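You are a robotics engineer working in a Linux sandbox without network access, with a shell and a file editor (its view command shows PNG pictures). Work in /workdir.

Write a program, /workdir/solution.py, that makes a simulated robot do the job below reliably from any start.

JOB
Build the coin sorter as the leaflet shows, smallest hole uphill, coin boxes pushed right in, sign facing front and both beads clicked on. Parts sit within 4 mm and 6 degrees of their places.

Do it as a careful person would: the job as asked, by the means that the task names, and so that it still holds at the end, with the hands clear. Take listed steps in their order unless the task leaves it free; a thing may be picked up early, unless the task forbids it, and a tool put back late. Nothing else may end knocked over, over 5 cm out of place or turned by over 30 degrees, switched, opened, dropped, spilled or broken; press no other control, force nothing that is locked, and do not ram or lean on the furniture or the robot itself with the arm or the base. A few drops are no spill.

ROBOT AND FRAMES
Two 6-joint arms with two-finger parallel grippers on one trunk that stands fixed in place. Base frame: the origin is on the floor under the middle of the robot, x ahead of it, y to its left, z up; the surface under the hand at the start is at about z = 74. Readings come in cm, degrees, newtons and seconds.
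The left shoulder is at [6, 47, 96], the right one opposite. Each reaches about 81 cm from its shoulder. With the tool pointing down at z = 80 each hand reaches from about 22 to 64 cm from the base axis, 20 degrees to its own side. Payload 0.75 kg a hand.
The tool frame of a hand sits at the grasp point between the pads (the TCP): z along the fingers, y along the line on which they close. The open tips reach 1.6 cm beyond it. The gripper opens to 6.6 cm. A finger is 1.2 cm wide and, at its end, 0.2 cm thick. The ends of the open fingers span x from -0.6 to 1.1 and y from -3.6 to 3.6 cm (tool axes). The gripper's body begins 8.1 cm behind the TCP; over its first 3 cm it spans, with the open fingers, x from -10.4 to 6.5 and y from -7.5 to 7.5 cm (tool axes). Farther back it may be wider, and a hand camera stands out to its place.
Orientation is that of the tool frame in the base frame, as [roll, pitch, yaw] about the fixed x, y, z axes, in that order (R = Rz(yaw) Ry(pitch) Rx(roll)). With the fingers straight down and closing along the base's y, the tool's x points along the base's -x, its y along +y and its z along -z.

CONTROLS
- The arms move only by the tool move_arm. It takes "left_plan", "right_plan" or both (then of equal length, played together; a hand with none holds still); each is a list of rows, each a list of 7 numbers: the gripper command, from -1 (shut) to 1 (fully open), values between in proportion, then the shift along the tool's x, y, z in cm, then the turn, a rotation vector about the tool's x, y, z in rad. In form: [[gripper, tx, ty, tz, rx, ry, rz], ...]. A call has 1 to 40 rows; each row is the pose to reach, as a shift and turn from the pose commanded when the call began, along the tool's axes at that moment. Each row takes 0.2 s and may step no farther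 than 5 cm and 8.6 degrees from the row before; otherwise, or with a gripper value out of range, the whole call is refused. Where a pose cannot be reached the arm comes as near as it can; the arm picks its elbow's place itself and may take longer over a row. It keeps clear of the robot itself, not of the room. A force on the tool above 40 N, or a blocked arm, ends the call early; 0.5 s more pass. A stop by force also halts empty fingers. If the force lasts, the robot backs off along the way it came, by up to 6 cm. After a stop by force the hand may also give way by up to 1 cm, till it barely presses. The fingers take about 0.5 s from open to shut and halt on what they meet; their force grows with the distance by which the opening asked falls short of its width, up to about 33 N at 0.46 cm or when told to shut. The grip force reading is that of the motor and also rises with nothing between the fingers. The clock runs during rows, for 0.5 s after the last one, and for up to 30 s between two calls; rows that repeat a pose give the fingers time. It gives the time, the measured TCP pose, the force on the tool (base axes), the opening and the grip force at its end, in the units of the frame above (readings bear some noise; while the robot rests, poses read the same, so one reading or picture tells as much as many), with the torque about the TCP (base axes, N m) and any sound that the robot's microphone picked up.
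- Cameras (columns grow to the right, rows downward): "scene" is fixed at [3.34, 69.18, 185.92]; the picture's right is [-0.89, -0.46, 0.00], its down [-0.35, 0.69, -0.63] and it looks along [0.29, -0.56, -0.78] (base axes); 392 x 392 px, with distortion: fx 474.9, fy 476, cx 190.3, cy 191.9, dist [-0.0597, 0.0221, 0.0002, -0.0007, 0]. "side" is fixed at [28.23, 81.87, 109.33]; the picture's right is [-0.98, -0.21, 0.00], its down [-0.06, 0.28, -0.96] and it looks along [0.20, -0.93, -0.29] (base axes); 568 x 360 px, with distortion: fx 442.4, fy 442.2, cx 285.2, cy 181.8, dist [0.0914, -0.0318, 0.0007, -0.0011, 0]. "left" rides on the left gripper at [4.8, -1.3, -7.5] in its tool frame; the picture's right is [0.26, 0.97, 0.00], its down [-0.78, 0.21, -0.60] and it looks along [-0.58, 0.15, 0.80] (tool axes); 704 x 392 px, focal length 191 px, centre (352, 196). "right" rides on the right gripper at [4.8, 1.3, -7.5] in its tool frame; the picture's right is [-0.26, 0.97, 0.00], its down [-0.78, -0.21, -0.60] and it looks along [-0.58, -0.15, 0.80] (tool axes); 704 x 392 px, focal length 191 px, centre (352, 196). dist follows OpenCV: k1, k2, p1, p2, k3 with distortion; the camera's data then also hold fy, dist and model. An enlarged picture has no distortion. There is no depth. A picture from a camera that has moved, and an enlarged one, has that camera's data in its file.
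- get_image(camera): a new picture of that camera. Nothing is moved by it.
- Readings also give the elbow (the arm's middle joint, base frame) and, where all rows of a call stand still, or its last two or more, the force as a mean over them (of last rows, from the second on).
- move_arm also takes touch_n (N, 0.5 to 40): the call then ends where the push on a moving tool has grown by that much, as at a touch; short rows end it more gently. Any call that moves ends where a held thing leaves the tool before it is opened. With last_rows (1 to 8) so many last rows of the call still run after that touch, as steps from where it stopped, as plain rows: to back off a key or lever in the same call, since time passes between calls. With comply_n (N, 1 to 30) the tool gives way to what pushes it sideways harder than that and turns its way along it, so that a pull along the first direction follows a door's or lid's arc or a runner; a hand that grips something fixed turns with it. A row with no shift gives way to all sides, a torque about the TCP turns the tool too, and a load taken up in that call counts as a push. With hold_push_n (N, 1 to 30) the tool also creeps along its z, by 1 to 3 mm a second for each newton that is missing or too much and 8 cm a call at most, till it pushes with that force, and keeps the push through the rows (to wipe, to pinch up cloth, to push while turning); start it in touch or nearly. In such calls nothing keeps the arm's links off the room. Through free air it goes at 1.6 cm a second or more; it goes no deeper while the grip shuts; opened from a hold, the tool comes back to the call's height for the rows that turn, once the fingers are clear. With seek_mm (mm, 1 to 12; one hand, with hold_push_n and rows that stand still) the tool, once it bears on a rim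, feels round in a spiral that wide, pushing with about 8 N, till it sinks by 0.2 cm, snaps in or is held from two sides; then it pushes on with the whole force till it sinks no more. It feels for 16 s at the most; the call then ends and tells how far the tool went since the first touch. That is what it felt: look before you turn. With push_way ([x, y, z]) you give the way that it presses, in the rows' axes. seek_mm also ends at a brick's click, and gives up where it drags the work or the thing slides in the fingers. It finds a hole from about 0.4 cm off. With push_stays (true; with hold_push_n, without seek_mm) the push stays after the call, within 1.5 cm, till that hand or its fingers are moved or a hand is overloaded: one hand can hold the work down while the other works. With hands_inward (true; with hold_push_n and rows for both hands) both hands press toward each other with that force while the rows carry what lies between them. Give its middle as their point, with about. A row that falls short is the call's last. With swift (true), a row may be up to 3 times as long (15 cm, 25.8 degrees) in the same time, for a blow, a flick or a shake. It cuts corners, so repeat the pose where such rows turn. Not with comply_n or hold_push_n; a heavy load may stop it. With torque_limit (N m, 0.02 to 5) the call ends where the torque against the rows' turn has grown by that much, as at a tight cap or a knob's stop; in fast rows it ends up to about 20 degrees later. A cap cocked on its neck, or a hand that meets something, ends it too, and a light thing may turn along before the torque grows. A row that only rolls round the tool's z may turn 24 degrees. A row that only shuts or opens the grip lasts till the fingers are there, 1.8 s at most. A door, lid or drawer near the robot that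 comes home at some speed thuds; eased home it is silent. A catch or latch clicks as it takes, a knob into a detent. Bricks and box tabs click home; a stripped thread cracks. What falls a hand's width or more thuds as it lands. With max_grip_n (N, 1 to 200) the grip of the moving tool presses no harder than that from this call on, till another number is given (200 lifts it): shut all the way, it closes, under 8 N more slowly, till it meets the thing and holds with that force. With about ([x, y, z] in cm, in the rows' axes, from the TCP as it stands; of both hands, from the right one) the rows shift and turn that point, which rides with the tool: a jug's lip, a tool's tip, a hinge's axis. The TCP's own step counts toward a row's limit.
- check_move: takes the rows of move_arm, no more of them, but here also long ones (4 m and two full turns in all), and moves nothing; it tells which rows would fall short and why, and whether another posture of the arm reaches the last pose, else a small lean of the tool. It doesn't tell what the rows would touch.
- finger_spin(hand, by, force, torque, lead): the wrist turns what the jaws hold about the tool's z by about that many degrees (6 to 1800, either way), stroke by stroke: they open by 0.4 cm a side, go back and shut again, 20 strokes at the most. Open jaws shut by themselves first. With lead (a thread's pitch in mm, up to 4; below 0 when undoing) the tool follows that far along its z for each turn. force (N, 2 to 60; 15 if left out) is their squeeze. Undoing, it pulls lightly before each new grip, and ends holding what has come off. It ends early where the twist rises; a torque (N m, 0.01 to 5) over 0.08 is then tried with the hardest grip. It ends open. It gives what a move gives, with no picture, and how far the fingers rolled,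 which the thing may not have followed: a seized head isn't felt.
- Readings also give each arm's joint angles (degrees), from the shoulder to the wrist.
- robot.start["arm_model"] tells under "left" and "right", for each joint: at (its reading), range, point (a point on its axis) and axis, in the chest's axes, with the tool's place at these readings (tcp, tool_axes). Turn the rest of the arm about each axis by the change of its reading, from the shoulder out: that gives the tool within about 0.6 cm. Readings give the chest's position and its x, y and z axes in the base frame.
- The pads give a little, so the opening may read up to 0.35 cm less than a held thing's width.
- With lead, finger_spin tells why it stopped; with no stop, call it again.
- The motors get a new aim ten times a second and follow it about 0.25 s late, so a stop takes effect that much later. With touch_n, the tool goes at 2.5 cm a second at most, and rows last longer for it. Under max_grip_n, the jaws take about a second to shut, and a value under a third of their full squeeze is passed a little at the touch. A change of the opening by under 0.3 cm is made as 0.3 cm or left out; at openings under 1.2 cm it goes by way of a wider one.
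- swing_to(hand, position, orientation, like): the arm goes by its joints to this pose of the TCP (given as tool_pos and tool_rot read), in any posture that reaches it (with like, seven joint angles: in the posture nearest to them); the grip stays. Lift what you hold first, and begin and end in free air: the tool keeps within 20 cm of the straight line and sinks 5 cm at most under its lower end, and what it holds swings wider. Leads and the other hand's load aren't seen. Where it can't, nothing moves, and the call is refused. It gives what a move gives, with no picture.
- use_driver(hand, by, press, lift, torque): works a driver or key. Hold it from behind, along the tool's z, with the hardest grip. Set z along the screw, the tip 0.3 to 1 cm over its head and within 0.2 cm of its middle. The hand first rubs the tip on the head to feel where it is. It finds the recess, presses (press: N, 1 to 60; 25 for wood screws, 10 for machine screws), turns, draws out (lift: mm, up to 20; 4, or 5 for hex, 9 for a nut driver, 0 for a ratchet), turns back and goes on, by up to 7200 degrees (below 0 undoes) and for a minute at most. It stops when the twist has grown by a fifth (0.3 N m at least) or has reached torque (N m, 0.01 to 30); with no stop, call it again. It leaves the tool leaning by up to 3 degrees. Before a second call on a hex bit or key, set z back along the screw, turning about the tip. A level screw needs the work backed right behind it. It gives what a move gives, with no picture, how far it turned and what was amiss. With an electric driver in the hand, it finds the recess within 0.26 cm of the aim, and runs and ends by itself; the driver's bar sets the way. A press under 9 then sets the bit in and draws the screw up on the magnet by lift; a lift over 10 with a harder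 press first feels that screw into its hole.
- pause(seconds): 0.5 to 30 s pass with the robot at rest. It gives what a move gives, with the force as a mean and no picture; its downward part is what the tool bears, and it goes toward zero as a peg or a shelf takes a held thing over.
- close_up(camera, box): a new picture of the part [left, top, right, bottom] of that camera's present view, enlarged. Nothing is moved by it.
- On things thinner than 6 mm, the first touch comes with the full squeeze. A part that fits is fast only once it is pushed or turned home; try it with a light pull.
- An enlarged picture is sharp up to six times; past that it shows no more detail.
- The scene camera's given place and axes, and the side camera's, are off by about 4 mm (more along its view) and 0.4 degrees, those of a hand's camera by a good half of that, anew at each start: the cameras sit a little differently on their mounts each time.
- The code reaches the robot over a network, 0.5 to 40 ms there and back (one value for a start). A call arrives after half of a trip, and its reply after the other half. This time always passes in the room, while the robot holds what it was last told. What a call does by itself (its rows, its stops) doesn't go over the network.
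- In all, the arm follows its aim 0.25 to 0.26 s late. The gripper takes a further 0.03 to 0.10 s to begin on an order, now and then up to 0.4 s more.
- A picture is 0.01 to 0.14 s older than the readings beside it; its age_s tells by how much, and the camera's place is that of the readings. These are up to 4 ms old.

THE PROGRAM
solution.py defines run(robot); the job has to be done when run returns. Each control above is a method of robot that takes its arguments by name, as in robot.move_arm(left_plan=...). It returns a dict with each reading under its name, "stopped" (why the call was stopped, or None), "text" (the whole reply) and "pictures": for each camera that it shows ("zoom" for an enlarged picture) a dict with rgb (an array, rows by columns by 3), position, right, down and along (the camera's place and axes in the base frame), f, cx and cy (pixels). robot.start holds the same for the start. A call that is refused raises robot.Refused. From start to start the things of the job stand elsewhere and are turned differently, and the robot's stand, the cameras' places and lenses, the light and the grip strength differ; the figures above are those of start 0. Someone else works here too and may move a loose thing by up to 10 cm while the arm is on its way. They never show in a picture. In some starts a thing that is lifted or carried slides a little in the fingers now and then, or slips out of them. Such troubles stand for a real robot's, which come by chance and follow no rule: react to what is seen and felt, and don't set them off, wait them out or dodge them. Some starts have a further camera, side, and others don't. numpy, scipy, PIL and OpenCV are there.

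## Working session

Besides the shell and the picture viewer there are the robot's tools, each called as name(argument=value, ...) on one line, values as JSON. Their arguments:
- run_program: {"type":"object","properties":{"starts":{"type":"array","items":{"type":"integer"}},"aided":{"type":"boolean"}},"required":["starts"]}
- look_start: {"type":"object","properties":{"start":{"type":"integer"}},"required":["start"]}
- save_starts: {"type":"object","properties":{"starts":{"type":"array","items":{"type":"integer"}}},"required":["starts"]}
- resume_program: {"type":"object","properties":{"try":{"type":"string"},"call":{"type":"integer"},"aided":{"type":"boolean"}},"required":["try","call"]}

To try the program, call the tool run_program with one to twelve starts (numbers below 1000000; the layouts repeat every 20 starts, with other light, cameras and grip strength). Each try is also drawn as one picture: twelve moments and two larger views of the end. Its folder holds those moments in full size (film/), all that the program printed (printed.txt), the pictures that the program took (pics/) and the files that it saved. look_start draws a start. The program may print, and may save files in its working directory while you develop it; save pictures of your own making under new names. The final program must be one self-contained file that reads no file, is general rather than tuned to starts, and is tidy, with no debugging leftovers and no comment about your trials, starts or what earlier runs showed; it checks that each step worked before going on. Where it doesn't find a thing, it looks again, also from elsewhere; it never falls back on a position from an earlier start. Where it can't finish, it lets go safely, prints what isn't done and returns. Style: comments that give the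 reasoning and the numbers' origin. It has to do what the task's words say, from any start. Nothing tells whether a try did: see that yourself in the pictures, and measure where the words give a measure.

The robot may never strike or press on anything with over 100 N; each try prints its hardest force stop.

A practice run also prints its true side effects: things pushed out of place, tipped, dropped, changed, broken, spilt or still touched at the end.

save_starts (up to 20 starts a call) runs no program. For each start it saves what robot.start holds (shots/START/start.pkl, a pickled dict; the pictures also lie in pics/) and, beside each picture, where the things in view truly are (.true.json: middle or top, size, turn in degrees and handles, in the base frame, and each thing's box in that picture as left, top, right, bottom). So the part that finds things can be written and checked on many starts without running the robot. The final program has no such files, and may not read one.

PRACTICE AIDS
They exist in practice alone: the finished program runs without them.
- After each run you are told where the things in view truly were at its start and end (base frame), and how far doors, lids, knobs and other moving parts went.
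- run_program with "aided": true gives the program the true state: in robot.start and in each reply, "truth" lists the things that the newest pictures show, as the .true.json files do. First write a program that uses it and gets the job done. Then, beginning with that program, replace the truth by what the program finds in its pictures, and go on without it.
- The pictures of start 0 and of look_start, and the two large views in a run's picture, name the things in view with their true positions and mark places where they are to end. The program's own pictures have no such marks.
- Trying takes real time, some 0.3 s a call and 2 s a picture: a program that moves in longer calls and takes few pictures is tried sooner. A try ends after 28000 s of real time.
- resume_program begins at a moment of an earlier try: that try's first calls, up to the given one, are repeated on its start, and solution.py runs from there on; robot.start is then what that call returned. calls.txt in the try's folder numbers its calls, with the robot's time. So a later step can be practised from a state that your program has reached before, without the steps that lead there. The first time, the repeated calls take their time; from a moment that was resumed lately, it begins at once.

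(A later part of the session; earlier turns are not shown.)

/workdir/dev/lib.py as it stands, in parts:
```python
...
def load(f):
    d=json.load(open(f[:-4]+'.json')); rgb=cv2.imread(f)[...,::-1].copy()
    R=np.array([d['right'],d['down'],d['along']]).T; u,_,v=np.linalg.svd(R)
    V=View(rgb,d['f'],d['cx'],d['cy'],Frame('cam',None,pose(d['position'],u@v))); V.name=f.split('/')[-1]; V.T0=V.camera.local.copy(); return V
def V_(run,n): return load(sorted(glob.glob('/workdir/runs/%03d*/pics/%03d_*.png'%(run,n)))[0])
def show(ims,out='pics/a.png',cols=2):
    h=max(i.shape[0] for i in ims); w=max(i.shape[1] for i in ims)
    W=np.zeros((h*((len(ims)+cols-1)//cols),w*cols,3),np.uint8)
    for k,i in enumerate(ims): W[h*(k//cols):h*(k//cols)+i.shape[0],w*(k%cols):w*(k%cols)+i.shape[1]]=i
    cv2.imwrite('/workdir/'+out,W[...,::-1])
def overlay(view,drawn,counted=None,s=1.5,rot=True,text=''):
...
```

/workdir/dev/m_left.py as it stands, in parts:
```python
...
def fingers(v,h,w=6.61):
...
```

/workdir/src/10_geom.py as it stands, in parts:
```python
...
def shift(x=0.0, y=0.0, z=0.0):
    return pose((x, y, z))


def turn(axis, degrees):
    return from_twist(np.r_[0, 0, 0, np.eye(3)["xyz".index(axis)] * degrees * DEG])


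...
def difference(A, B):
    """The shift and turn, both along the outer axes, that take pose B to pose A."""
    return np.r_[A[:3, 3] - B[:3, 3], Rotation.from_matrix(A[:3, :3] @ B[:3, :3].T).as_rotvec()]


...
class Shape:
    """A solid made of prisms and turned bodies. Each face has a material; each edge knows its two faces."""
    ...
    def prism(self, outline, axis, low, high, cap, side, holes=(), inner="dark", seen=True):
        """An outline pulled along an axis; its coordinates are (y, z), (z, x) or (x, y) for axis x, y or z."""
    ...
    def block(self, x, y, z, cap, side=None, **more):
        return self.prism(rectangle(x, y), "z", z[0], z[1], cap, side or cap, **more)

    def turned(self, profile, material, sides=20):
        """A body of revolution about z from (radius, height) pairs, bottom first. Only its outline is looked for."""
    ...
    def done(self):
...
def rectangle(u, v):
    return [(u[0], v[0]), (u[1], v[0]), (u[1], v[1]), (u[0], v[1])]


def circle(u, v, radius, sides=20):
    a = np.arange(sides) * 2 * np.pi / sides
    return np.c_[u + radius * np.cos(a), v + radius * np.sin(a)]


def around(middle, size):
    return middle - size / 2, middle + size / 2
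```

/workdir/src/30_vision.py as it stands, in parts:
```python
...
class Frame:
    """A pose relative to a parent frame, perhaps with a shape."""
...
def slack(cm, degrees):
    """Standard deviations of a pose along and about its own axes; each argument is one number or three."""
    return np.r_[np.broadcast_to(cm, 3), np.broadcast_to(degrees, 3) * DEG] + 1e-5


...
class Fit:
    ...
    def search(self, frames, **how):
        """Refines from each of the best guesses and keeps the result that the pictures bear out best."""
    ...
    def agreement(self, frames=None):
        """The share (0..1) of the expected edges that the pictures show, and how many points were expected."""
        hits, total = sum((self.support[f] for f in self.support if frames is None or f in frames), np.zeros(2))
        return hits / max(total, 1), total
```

View /workdir/pics/a.png

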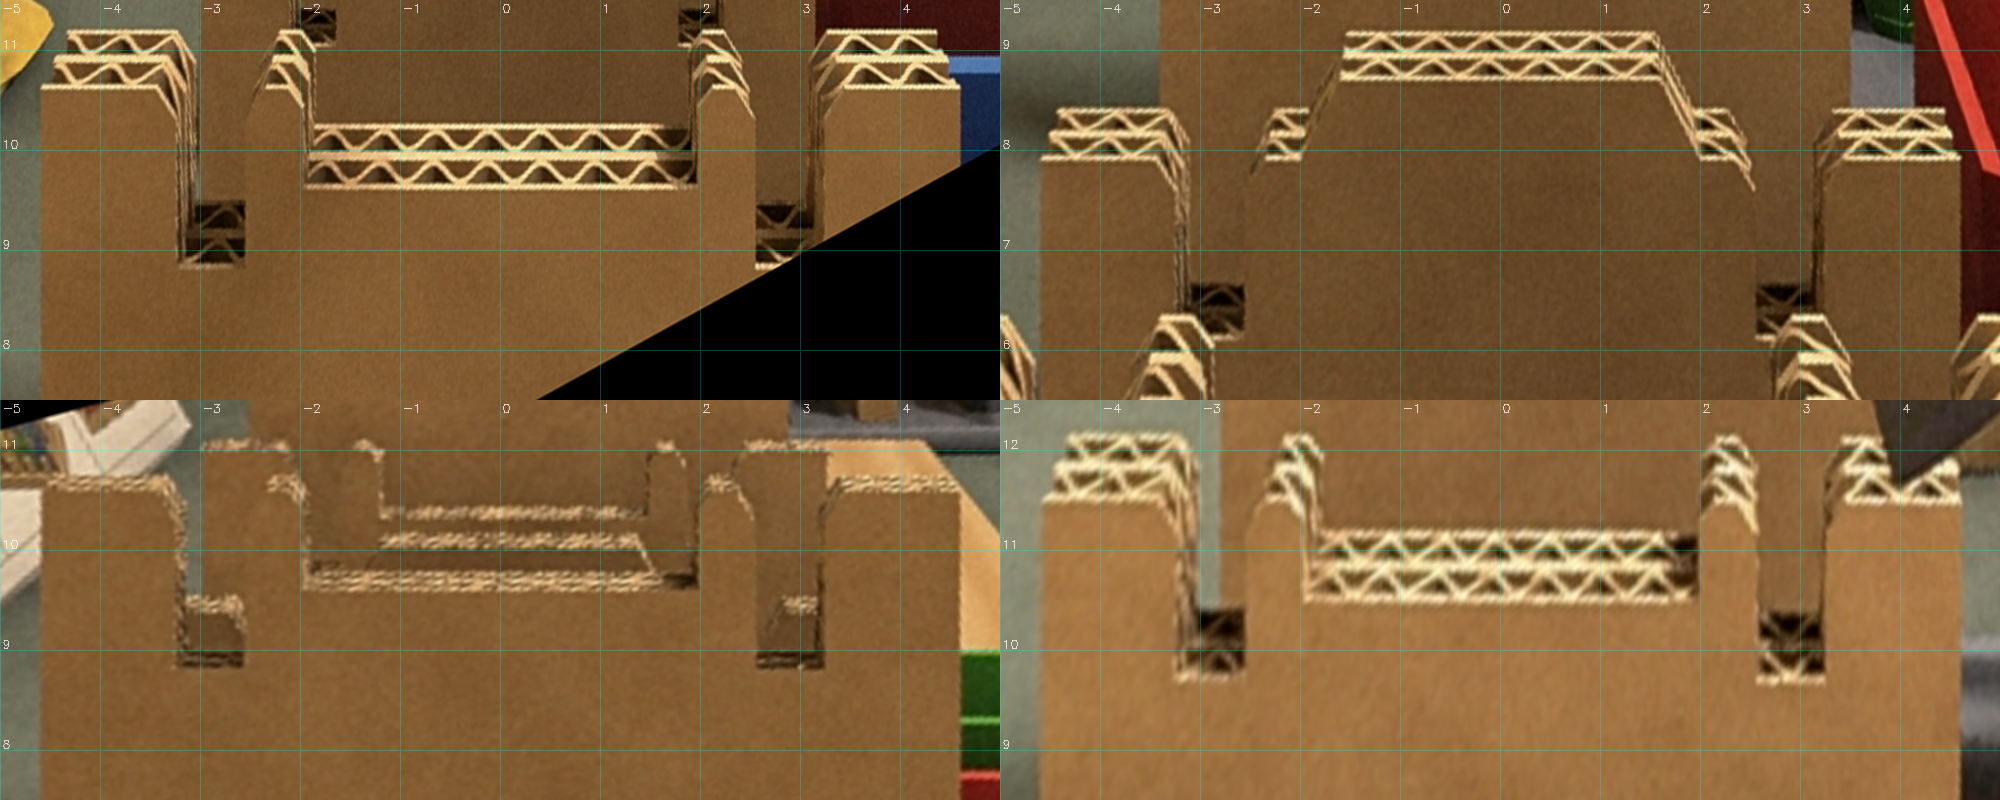

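```bash
cd /workdir; cat > dev/m_right.py <<'E'
exec(open('dev/m_left.py').read().split('def build')[0]); exec('def fingers'+open('dev/m_left.py').read().split('def fingers')[1])
TR=shift(38.4,-37.7,74)@turn('z',5.3)
def build(P):
    F=[]; G=lambda n,T,S: F.append(Frame(n,None,TR@T,S.done()))
    G('wall',shift(0,0,.6+P['tab']),Shape().block((-.3,.3),(-10.7,10.7),(0,6.3-P['tab']),'flute','card'))
    G('ramp',shift(P['rx'],P['ry'],P['rz']),Shape().block((-1.9,1.9),(-11.8,11.8),(0,.9),'white','flute',holes=[circle(0,P['h%d'%k],P['r%d'%k]) for k in range(4)]))
    G('sign',shift(P['sx'],P['sy'],.4),Shape().block(around(0,P['st']),around(0,P['sl']),(0,P['sh']),'wood',holes=[circle(0,s*P['sp'],P['sr'],12) for s in(-1,1)]))
    t=np.tan(10*DEG)
    top=[(P['ya'],P['zt']+t*P['ya']),(P['y1'],P['zt']+t*P['y1']),(P['y2'],P['zl']),(P['y3'],P['zl']),(P['y4'],P['zs']),(P['y5'],P['zs']),(P['y6'],P['zl']),(P['yb'],P['zl']),(P['yb'],P['zb']+t*P['yb'])]
    for k in (2,1,0,-1,-2):
        y=k*5.2; w=P['nw']; c=P['nc']
        top+=[(y+w+c,P['zb']+t*(y+w+c)),(y+w,P['zb']+t*(y+w)+P['ncz']),(y+w,P['zn']+t*y),(y-w,P['zn']+t*y),(y-w,P['zb']+t*(y-w)+P['ncz']),(y-w-c,P['zb']+t*(y-w-c))]
    top+=[(P['ya'],P['zb']+t*P['ya'])]
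    for x in('xa','xb'): G('rail',shift(P[x],P['ly'],0),Shape().prism(top,'x',-.3,.3,'teal','flute'))
    for s in(-1,1): G('post',shift(P['px'],5*s+P['py'],.4),Shape().turned([(.2,0),(P['pr'],.5),(P['pr'],P['c0']),(.8,P['c0']),(.8,P['c1']),(P['pr'],P['c1']),(P['pr'],P['s0']),(P['tr'],P['s0']+.01),(P['tr'],P['t0']),(P['te'],19.5)],'wood',12))
    S=Shape().block((P['x0'],P['x1']),(P['y0'],P['y9']),(0,.7),'tray',holes=[rectangle((P['x0']+.4,P['x1']-.4),(P['y0']+.4,P['y9']-.4))],inner='tray').block((P['x0']+.4,P['x1']-.4),(P['y0']+.4,P['y9']-.4),(0,.4),'tray',seen=False)
    S.block(around(0,P['wx']),around(0,P['wy']),(.4,.6+P['tab']),'tray')
    for s in(-1,1): S.block(around(P['px'],P['hs']),around(5*s+P['py'],P['hs']),(.4,P['hh']),'tray')
    for s,h in((-1,'k1'),(1,'k2')): S.block(around((P['xa']+P['xb'])/2,P['kx']),around(P['ly']+10.4*s,.6),(.4,P[h]),'tray')
    G('tray',np.eye(4),S)
    return F
P=dict(tab=1.3,rx=-5.5,ry=0,rz=1.2,h0=6,h1=.8,h2=-4.5,h3=-9.7,r0=.85,r1=1,r2=1.15,r3=1.35,sx=5.2,sy=0,st=1.6,sl=18,sh=4,sp=7.5,sr=.45,
 ya=-11.6,yb=13.7,zt=8.6,y1=6.5,y2=7.6,y3=8.1,y4=8.3,y5=12.9,y6=13.1,zl=11.2,zs=10.5,zb=2.95,zn=4.7,nw=.34,nc=.3,ncz=.5,xa=10.6,xb=15.4,ly=-1.05,px=20.5,py=0,pr=.4,c0=13,c1=14,s0=18.3,tr=.25,t0=19,te=.1,x0=-9,x1=24,y0=-14,y9=14,wx=2,wy=15,hs=2.2,hh=3.8,kx=9,k1=4,k2=7.6)
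try: P.update(json.load(open('dev/right.json')))
except Exception: pass
vs=[V_(9,n) for n in (20,21,24,27,29,30)]+[V_(7,n) for n in (3,6,8,10,13,15,16)]
for v in vs: fingers(v,'right')
try:
    for v,T in zip(vs,pickle.load(open('dev/right_cams.pkl','rb'))): v.camera.local=T
except Exception: pass
E
python3 - <<'E'
exec(open('/workdir/dev/m_right.py').read())
fr=build(P)
for v in vs:
    F=Fit([(v,fr+v.extra,fr)],{v.camera:slack(.7,2)}).search([v.camera],rounds=(21,11,5) if v.f>400 else (9,5,3)); print(v.name,np.round(F.agreement(),2),difference(v.camera.local,v.T0)/slack(1,1))
pickle.dump([v.camera.local for v in vs],open('dev/right_cams.pkl','wb'))
show([overlay(v,fr+v.extra,fr,s=1) for v in [vs[i] for i in (1,2,3,5,7,8,9,10,11)]],cols=3)
E
```

```text
020_right.png [  0.78 711.  ] [ 0.406 -0.773  0.038  1.528 -1.183 -0.459]
021_zoom.png [   0.76 1395.6 ] [-0.111 -0.6   -0.151  1.356 -2.333 -0.743]
024_zoom.png [   0.64 1264.2 ] [-0.262  0.194  0.046  1.54  -2.055 -0.131]
027_zoom.png [   0.51 1256.  ] [-0.529 -0.783 -0.331  3.58  -1.573  2.088]
029_right.png [  0.8 276. ] [-0.582  0.489  0.052  2.407  0.132  1.206]
030_zoom.png [  0.73 629.6 ] [-0.583  0.295 -0.109  2.231 -0.018  1.663]
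003_zoom.png [   0.8 1121.8] [-0.134 -0.511 -0.284  0.919 -2.215 -0.735]
006_zoom.png [   0.68 1363.6 ] [-0.611 -0.022  0.295  2.769  1.174  1.704]
008_zoom.png [   0.65 1023.8 ] [ 0.272  0.415 -0.271 -0.015 -1.404 -1.052]
010_zoom.png [   0.62 1091.8 ] [-0.48  -0.12  -0.301  2.595 -1.033  1.495]
013_zoom.png [   0.64 1101.6 ] [-0.399 -0.172 -0.565 -0.305 -2.877 -1.652]
015_zoom.png [  0.72 516.6 ] [-0.603  0.488 -0.463  1.416 -3.252 -0.257]
016_zoom.png [ 0.54 32.4 ] [-0.58  -0.344  0.285 -0.91   0.045 -0.375]
```

View /workdir/pics/a.png

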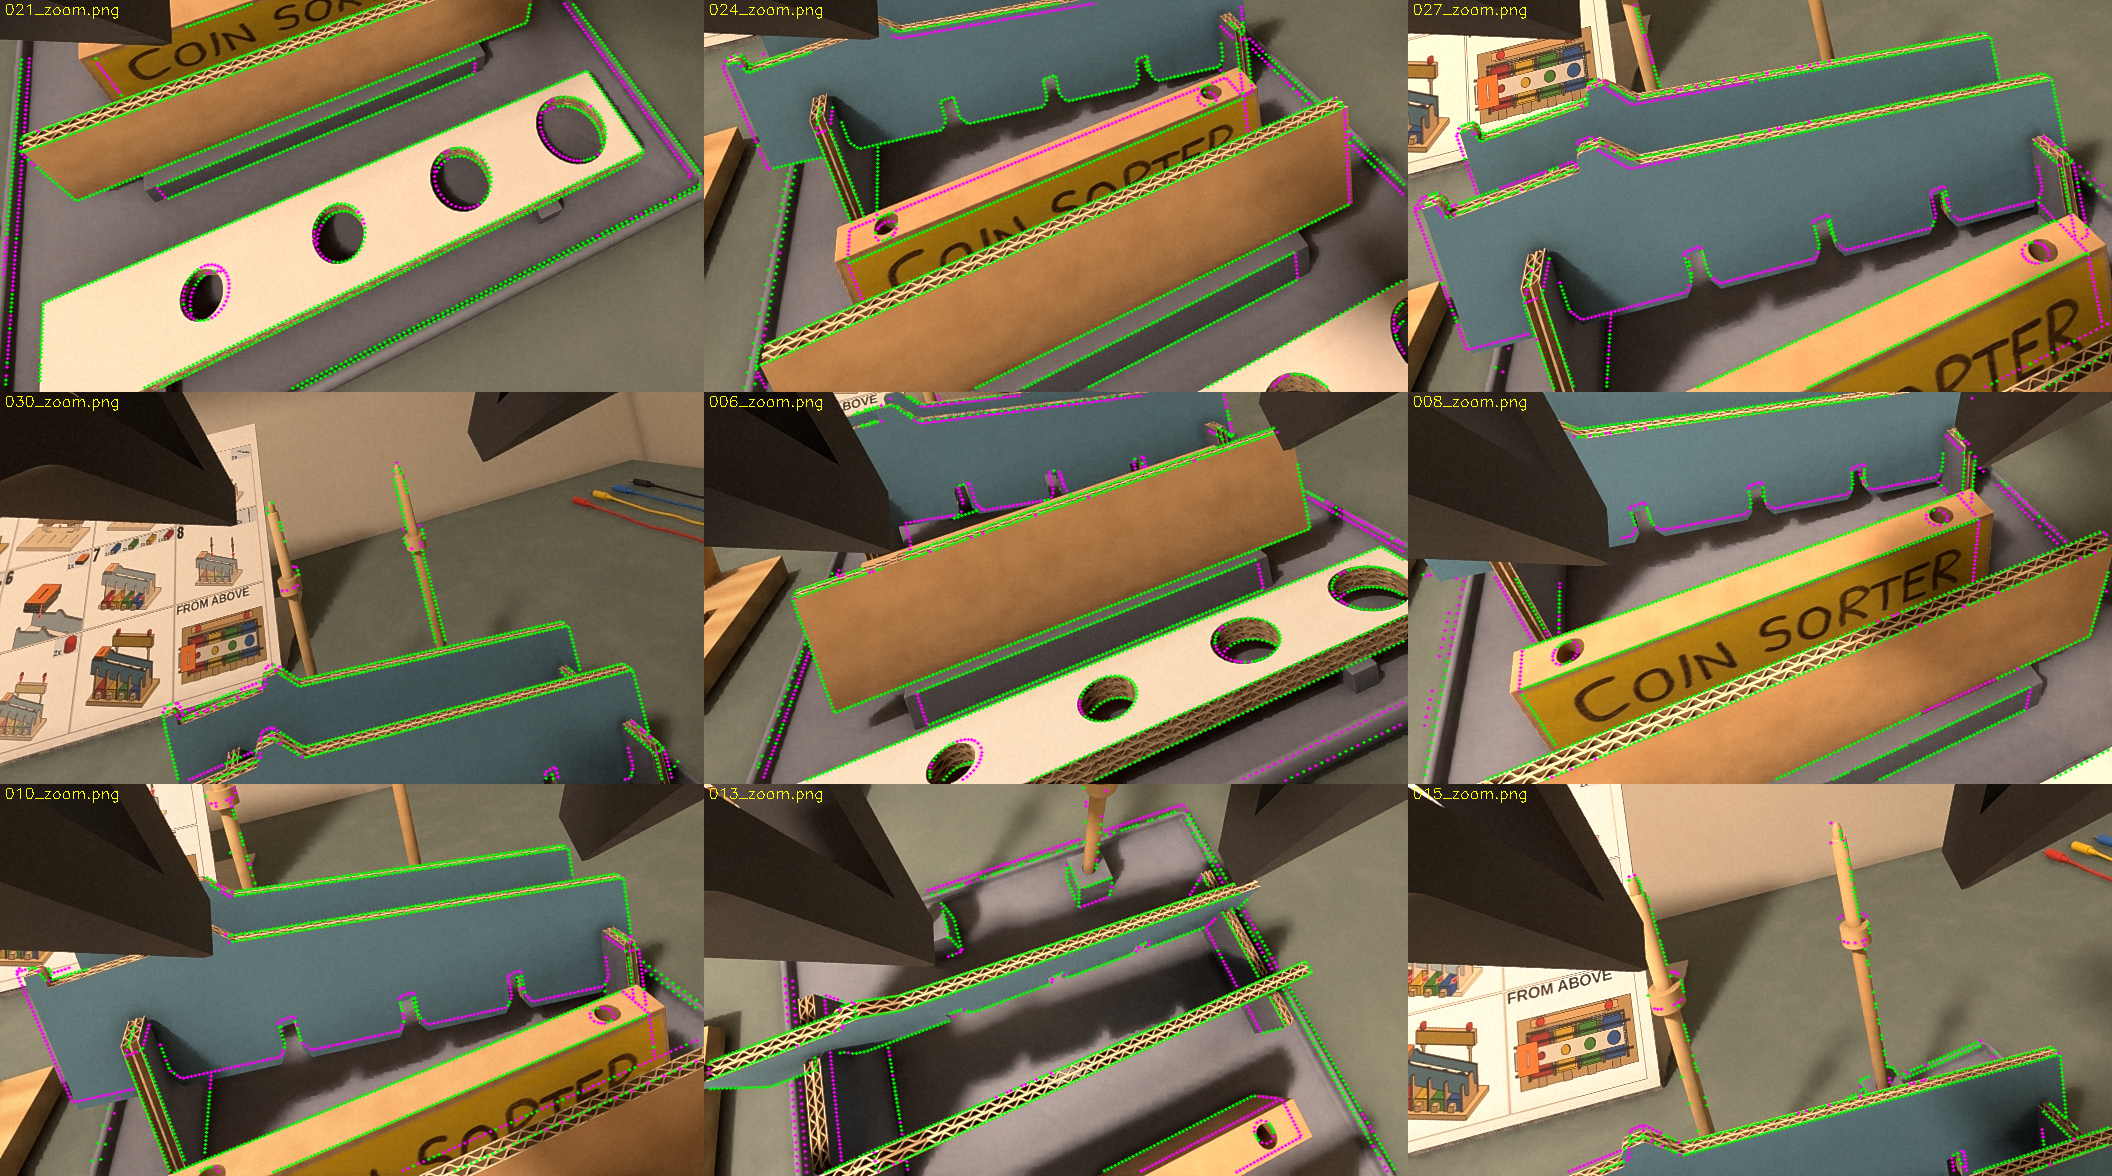

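```bash
cd /workdir && ls -R . | grep -v '^./runs\|^./shots' | head -60; cat src/10_geom.py
```

```text
.:
dev
pics
runs
shots
solution.py
src
start0
tr.py
tr2.py

./dev:
left.json
left_cams.pkl
lib.py
lib0.py
m_base.py
m_left.py
m_right.py
mont.py
rect.py
right_cams.pkl
t1.py
t2.py
view0.py

./pics:
a.png
b.png
scenes.png

002_start1
003_start0
004_start0
005_start0
006_start0
007_start0
008_start0
009_start0

pics

000_left.json
000_left.png
000_right.json
000_right.png
000_scene.json
000_scene.png
000_side.json
000_side.png

calls.txt
film
film.png
pics
printed.txt
solution.py

00_0s.png
import cv2
import numpy as np
from scipy.spatial import ConvexHull
from scipy.spatial.transform import Rotation

# --------------------------------------------------------------------------------------
# Poses. All lengths are cm; a pose is a 4 x 4 matrix; a twist is (shift, rotation vector).
# --------------------------------------------------------------------------------------

DEG = np.pi / 180
inv = np.linalg.inv
norm = np.linalg.norm


def pose(p=(0, 0, 0), R=None):
    T = np.eye(4)
    T[:3, 3] = p
    if R is not None:
        T[:3, :3] = R
    return T


def shift(x=0.0, y=0.0, z=0.0):
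    return pose((x, y, z))


def turn(axis, degrees):
    return from_twist(np.r_[0, 0, 0, np.eye(3)["xyz".index(axis)] * degrees * DEG])


def from_twist(t):
    return pose(t[:3], cv2.Rodrigues(np.array(t[3:], float))[0])


def to_twist(T):
    return np.r_[T[:3, 3], Rotation.from_matrix(T[:3, :3]).as_rotvec()]


def apply(T, points):
    return np.asarray(points, float) @ T[:3, :3].T + T[:3, 3]


def difference(A, B):
    """The shift and turn, both along the outer axes, that take pose B to pose A."""
    return np.r_[A[:3, 3] - B[:3, 3], Rotation.from_matrix(A[:3, :3] @ B[:3, :3].T).as_rotvec()]


def nudged(T, t):
    """Pose T shifted and turned about its own origin, along the outer axes."""
    return pose(T[:3, 3] + t[:3], from_twist(t)[:3, :3] @ T[:3, :3])


def yaw_of(T):
    return np.arctan2(T[1, 0], T[0, 0]) / DEG


# --------------------------------------------------------------------------------------
# Shapes: flat-faced solids whose edges are looked for in the pictures.
# --------------------------------------------------------------------------------------


class Shape:
    """A solid made of prisms and turned bodies. Each face has a material; each edge knows its two faces."""

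    def __init__(self):
        self.points, self.faces, self.edge_list = [], [], []

    def _add_points(self, points):
        first = len(self.points)
        self.points.extend(points)
        return list(range(first, len(self.points)))

    def _add_face(self, loops, material):
        self.faces.append((loops, material))
        return len(self.faces) - 1

    def prism(self, outline, axis, low, high, cap, side, holes=(), inner="dark", seen=True):
        """An outline pulled along an axis; its coordinates are (y, z), (z, x) or (x, y) for axis x, y or z."""
        k = "xyz".index(axis)
        rings = []
        for n, loop in enumerate([outline, *holes]):
            loop = np.array(loop, float)
            area = np.sum(loop[:, 0] * np.roll(loop[:, 1], -1) - loop[:, 1] * np.roll(loop[:, 0], -1))
            if (area > 0) != (n == 0):
                loop = loop[::-1]
            ends = [self._add_points(np.roll(np.c_[np.full(len(loop), w), loop], k, axis=1)) for w in (low, high)]
            rings.append((loop, *ends))
        bottom = self._add_face([ring[1][::-1] for ring in rings], cap)
        top = self._add_face([ring[2] for ring in rings], cap)
        for n, (loop, lo, hi) in enumerate(rings):
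            m = len(loop)
            walls = [self._add_face([[lo[i], lo[(i + 1) % m], hi[(i + 1) % m], hi[i]]], inner if n else side)
                     for i in range(m)]
            if not seen:
                continue
            for i in range(m):
                j = (i + 1) % m
                self.edge_list.append((hi[i], hi[j], top, walls[i], True))
                self.edge_list.append((lo[j], lo[i], bottom, walls[i], True))
                a, b = loop[i] - loop[i - 1], loop[j] - loop[i]
                if n == 0:
                    self.edge_list.append((lo[i], hi[i], walls[i - 1], walls[i], a @ b < 0.7 * norm(a) * norm(b)))
        return self

    def block(self, x, y, z, cap, side=None, **more):
        return self.prism(rectangle(x, y), "z", z[0], z[1], cap, side or cap, **more)

    def turned(self, profile, material, sides=20):
        """A body of revolution about z from (radius, height) pairs, bottom first. Only its outline is looked for."""
        rings = [self._add_points(np.c_[circle(0, 0, r, sides), np.full(sides, z)]) for r, z in profile]
        bands = [[self._add_face([rings[0][::-1]], material)] * sides]
        for lo, hi in zip(rings, rings[1:]):
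            bands.append([self._add_face([[lo[i], lo[(i + 1) % sides], hi[(i + 1) % sides], hi[i]]], material)
                          for i in range(sides)])
        bands.append([self._add_face([rings[-1]], material)] * sides)
        for n, ring in enumerate(rings):
            for i in range(sides):
                self.edge_list.append((ring[(i + 1) % sides], ring[i], bands[n][i], bands[n + 1][i], False))
                if n + 1 < len(rings):
                    self.edge_list.append((ring[i], rings[n + 1][i], bands[n + 1][i - 1], bands[n + 1][i], False))
        return self

    def hull(self, points, material):
        """The convex hull of points. It hides what lies behind it; its edges are not looked for."""
        index, hull = self._add_points(points), ConvexHull(points)
        for corners, plane in zip(hull.simplices, hull.equations):
            a, b, c = hull.points[corners]
            outward = np.cross(b - a, c - a) @ plane[:3] > 0
            self._add_face([[index[i] for i in (corners if outward else corners[::-1])]], material)
        return self

    def done(self):
        self.points = np.array(self.points)
        edges = np.array(self.edge_list, int).reshape(-1, 5)
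        self.edge_ends, self.edge_faces, self.edge_sharp = edges[:, :2], edges[:, 2:4], edges[:, 4] > 0
        normals = []
        for loops, _ in self.faces:
            p = self.points[loops[0]]
            n = np.cross(p, np.roll(p, -1, axis=0)).sum(0)
            normals.append(n / max(norm(n), 1e-9))
        self.normals = np.array(normals)
        self.anchors = np.array([self.points[loops[0][0]] for loops, _ in self.faces])
        self.materials = [material for _, material in self.faces]
        self.middle = (self.points.min(0) + self.points.max(0)) / 2
        return self


def rectangle(u, v):
    return [(u[0], v[0]), (u[1], v[0]), (u[1], v[1]), (u[0], v[1])]


def circle(u, v, radius, sides=20):
    a = np.arange(sides) * 2 * np.pi / sides
    return np.c_[u + radius * np.cos(a), v + radius * np.sin(a)]


def around(middle, size):
    return middle - size / 2, middle + size / 2
```

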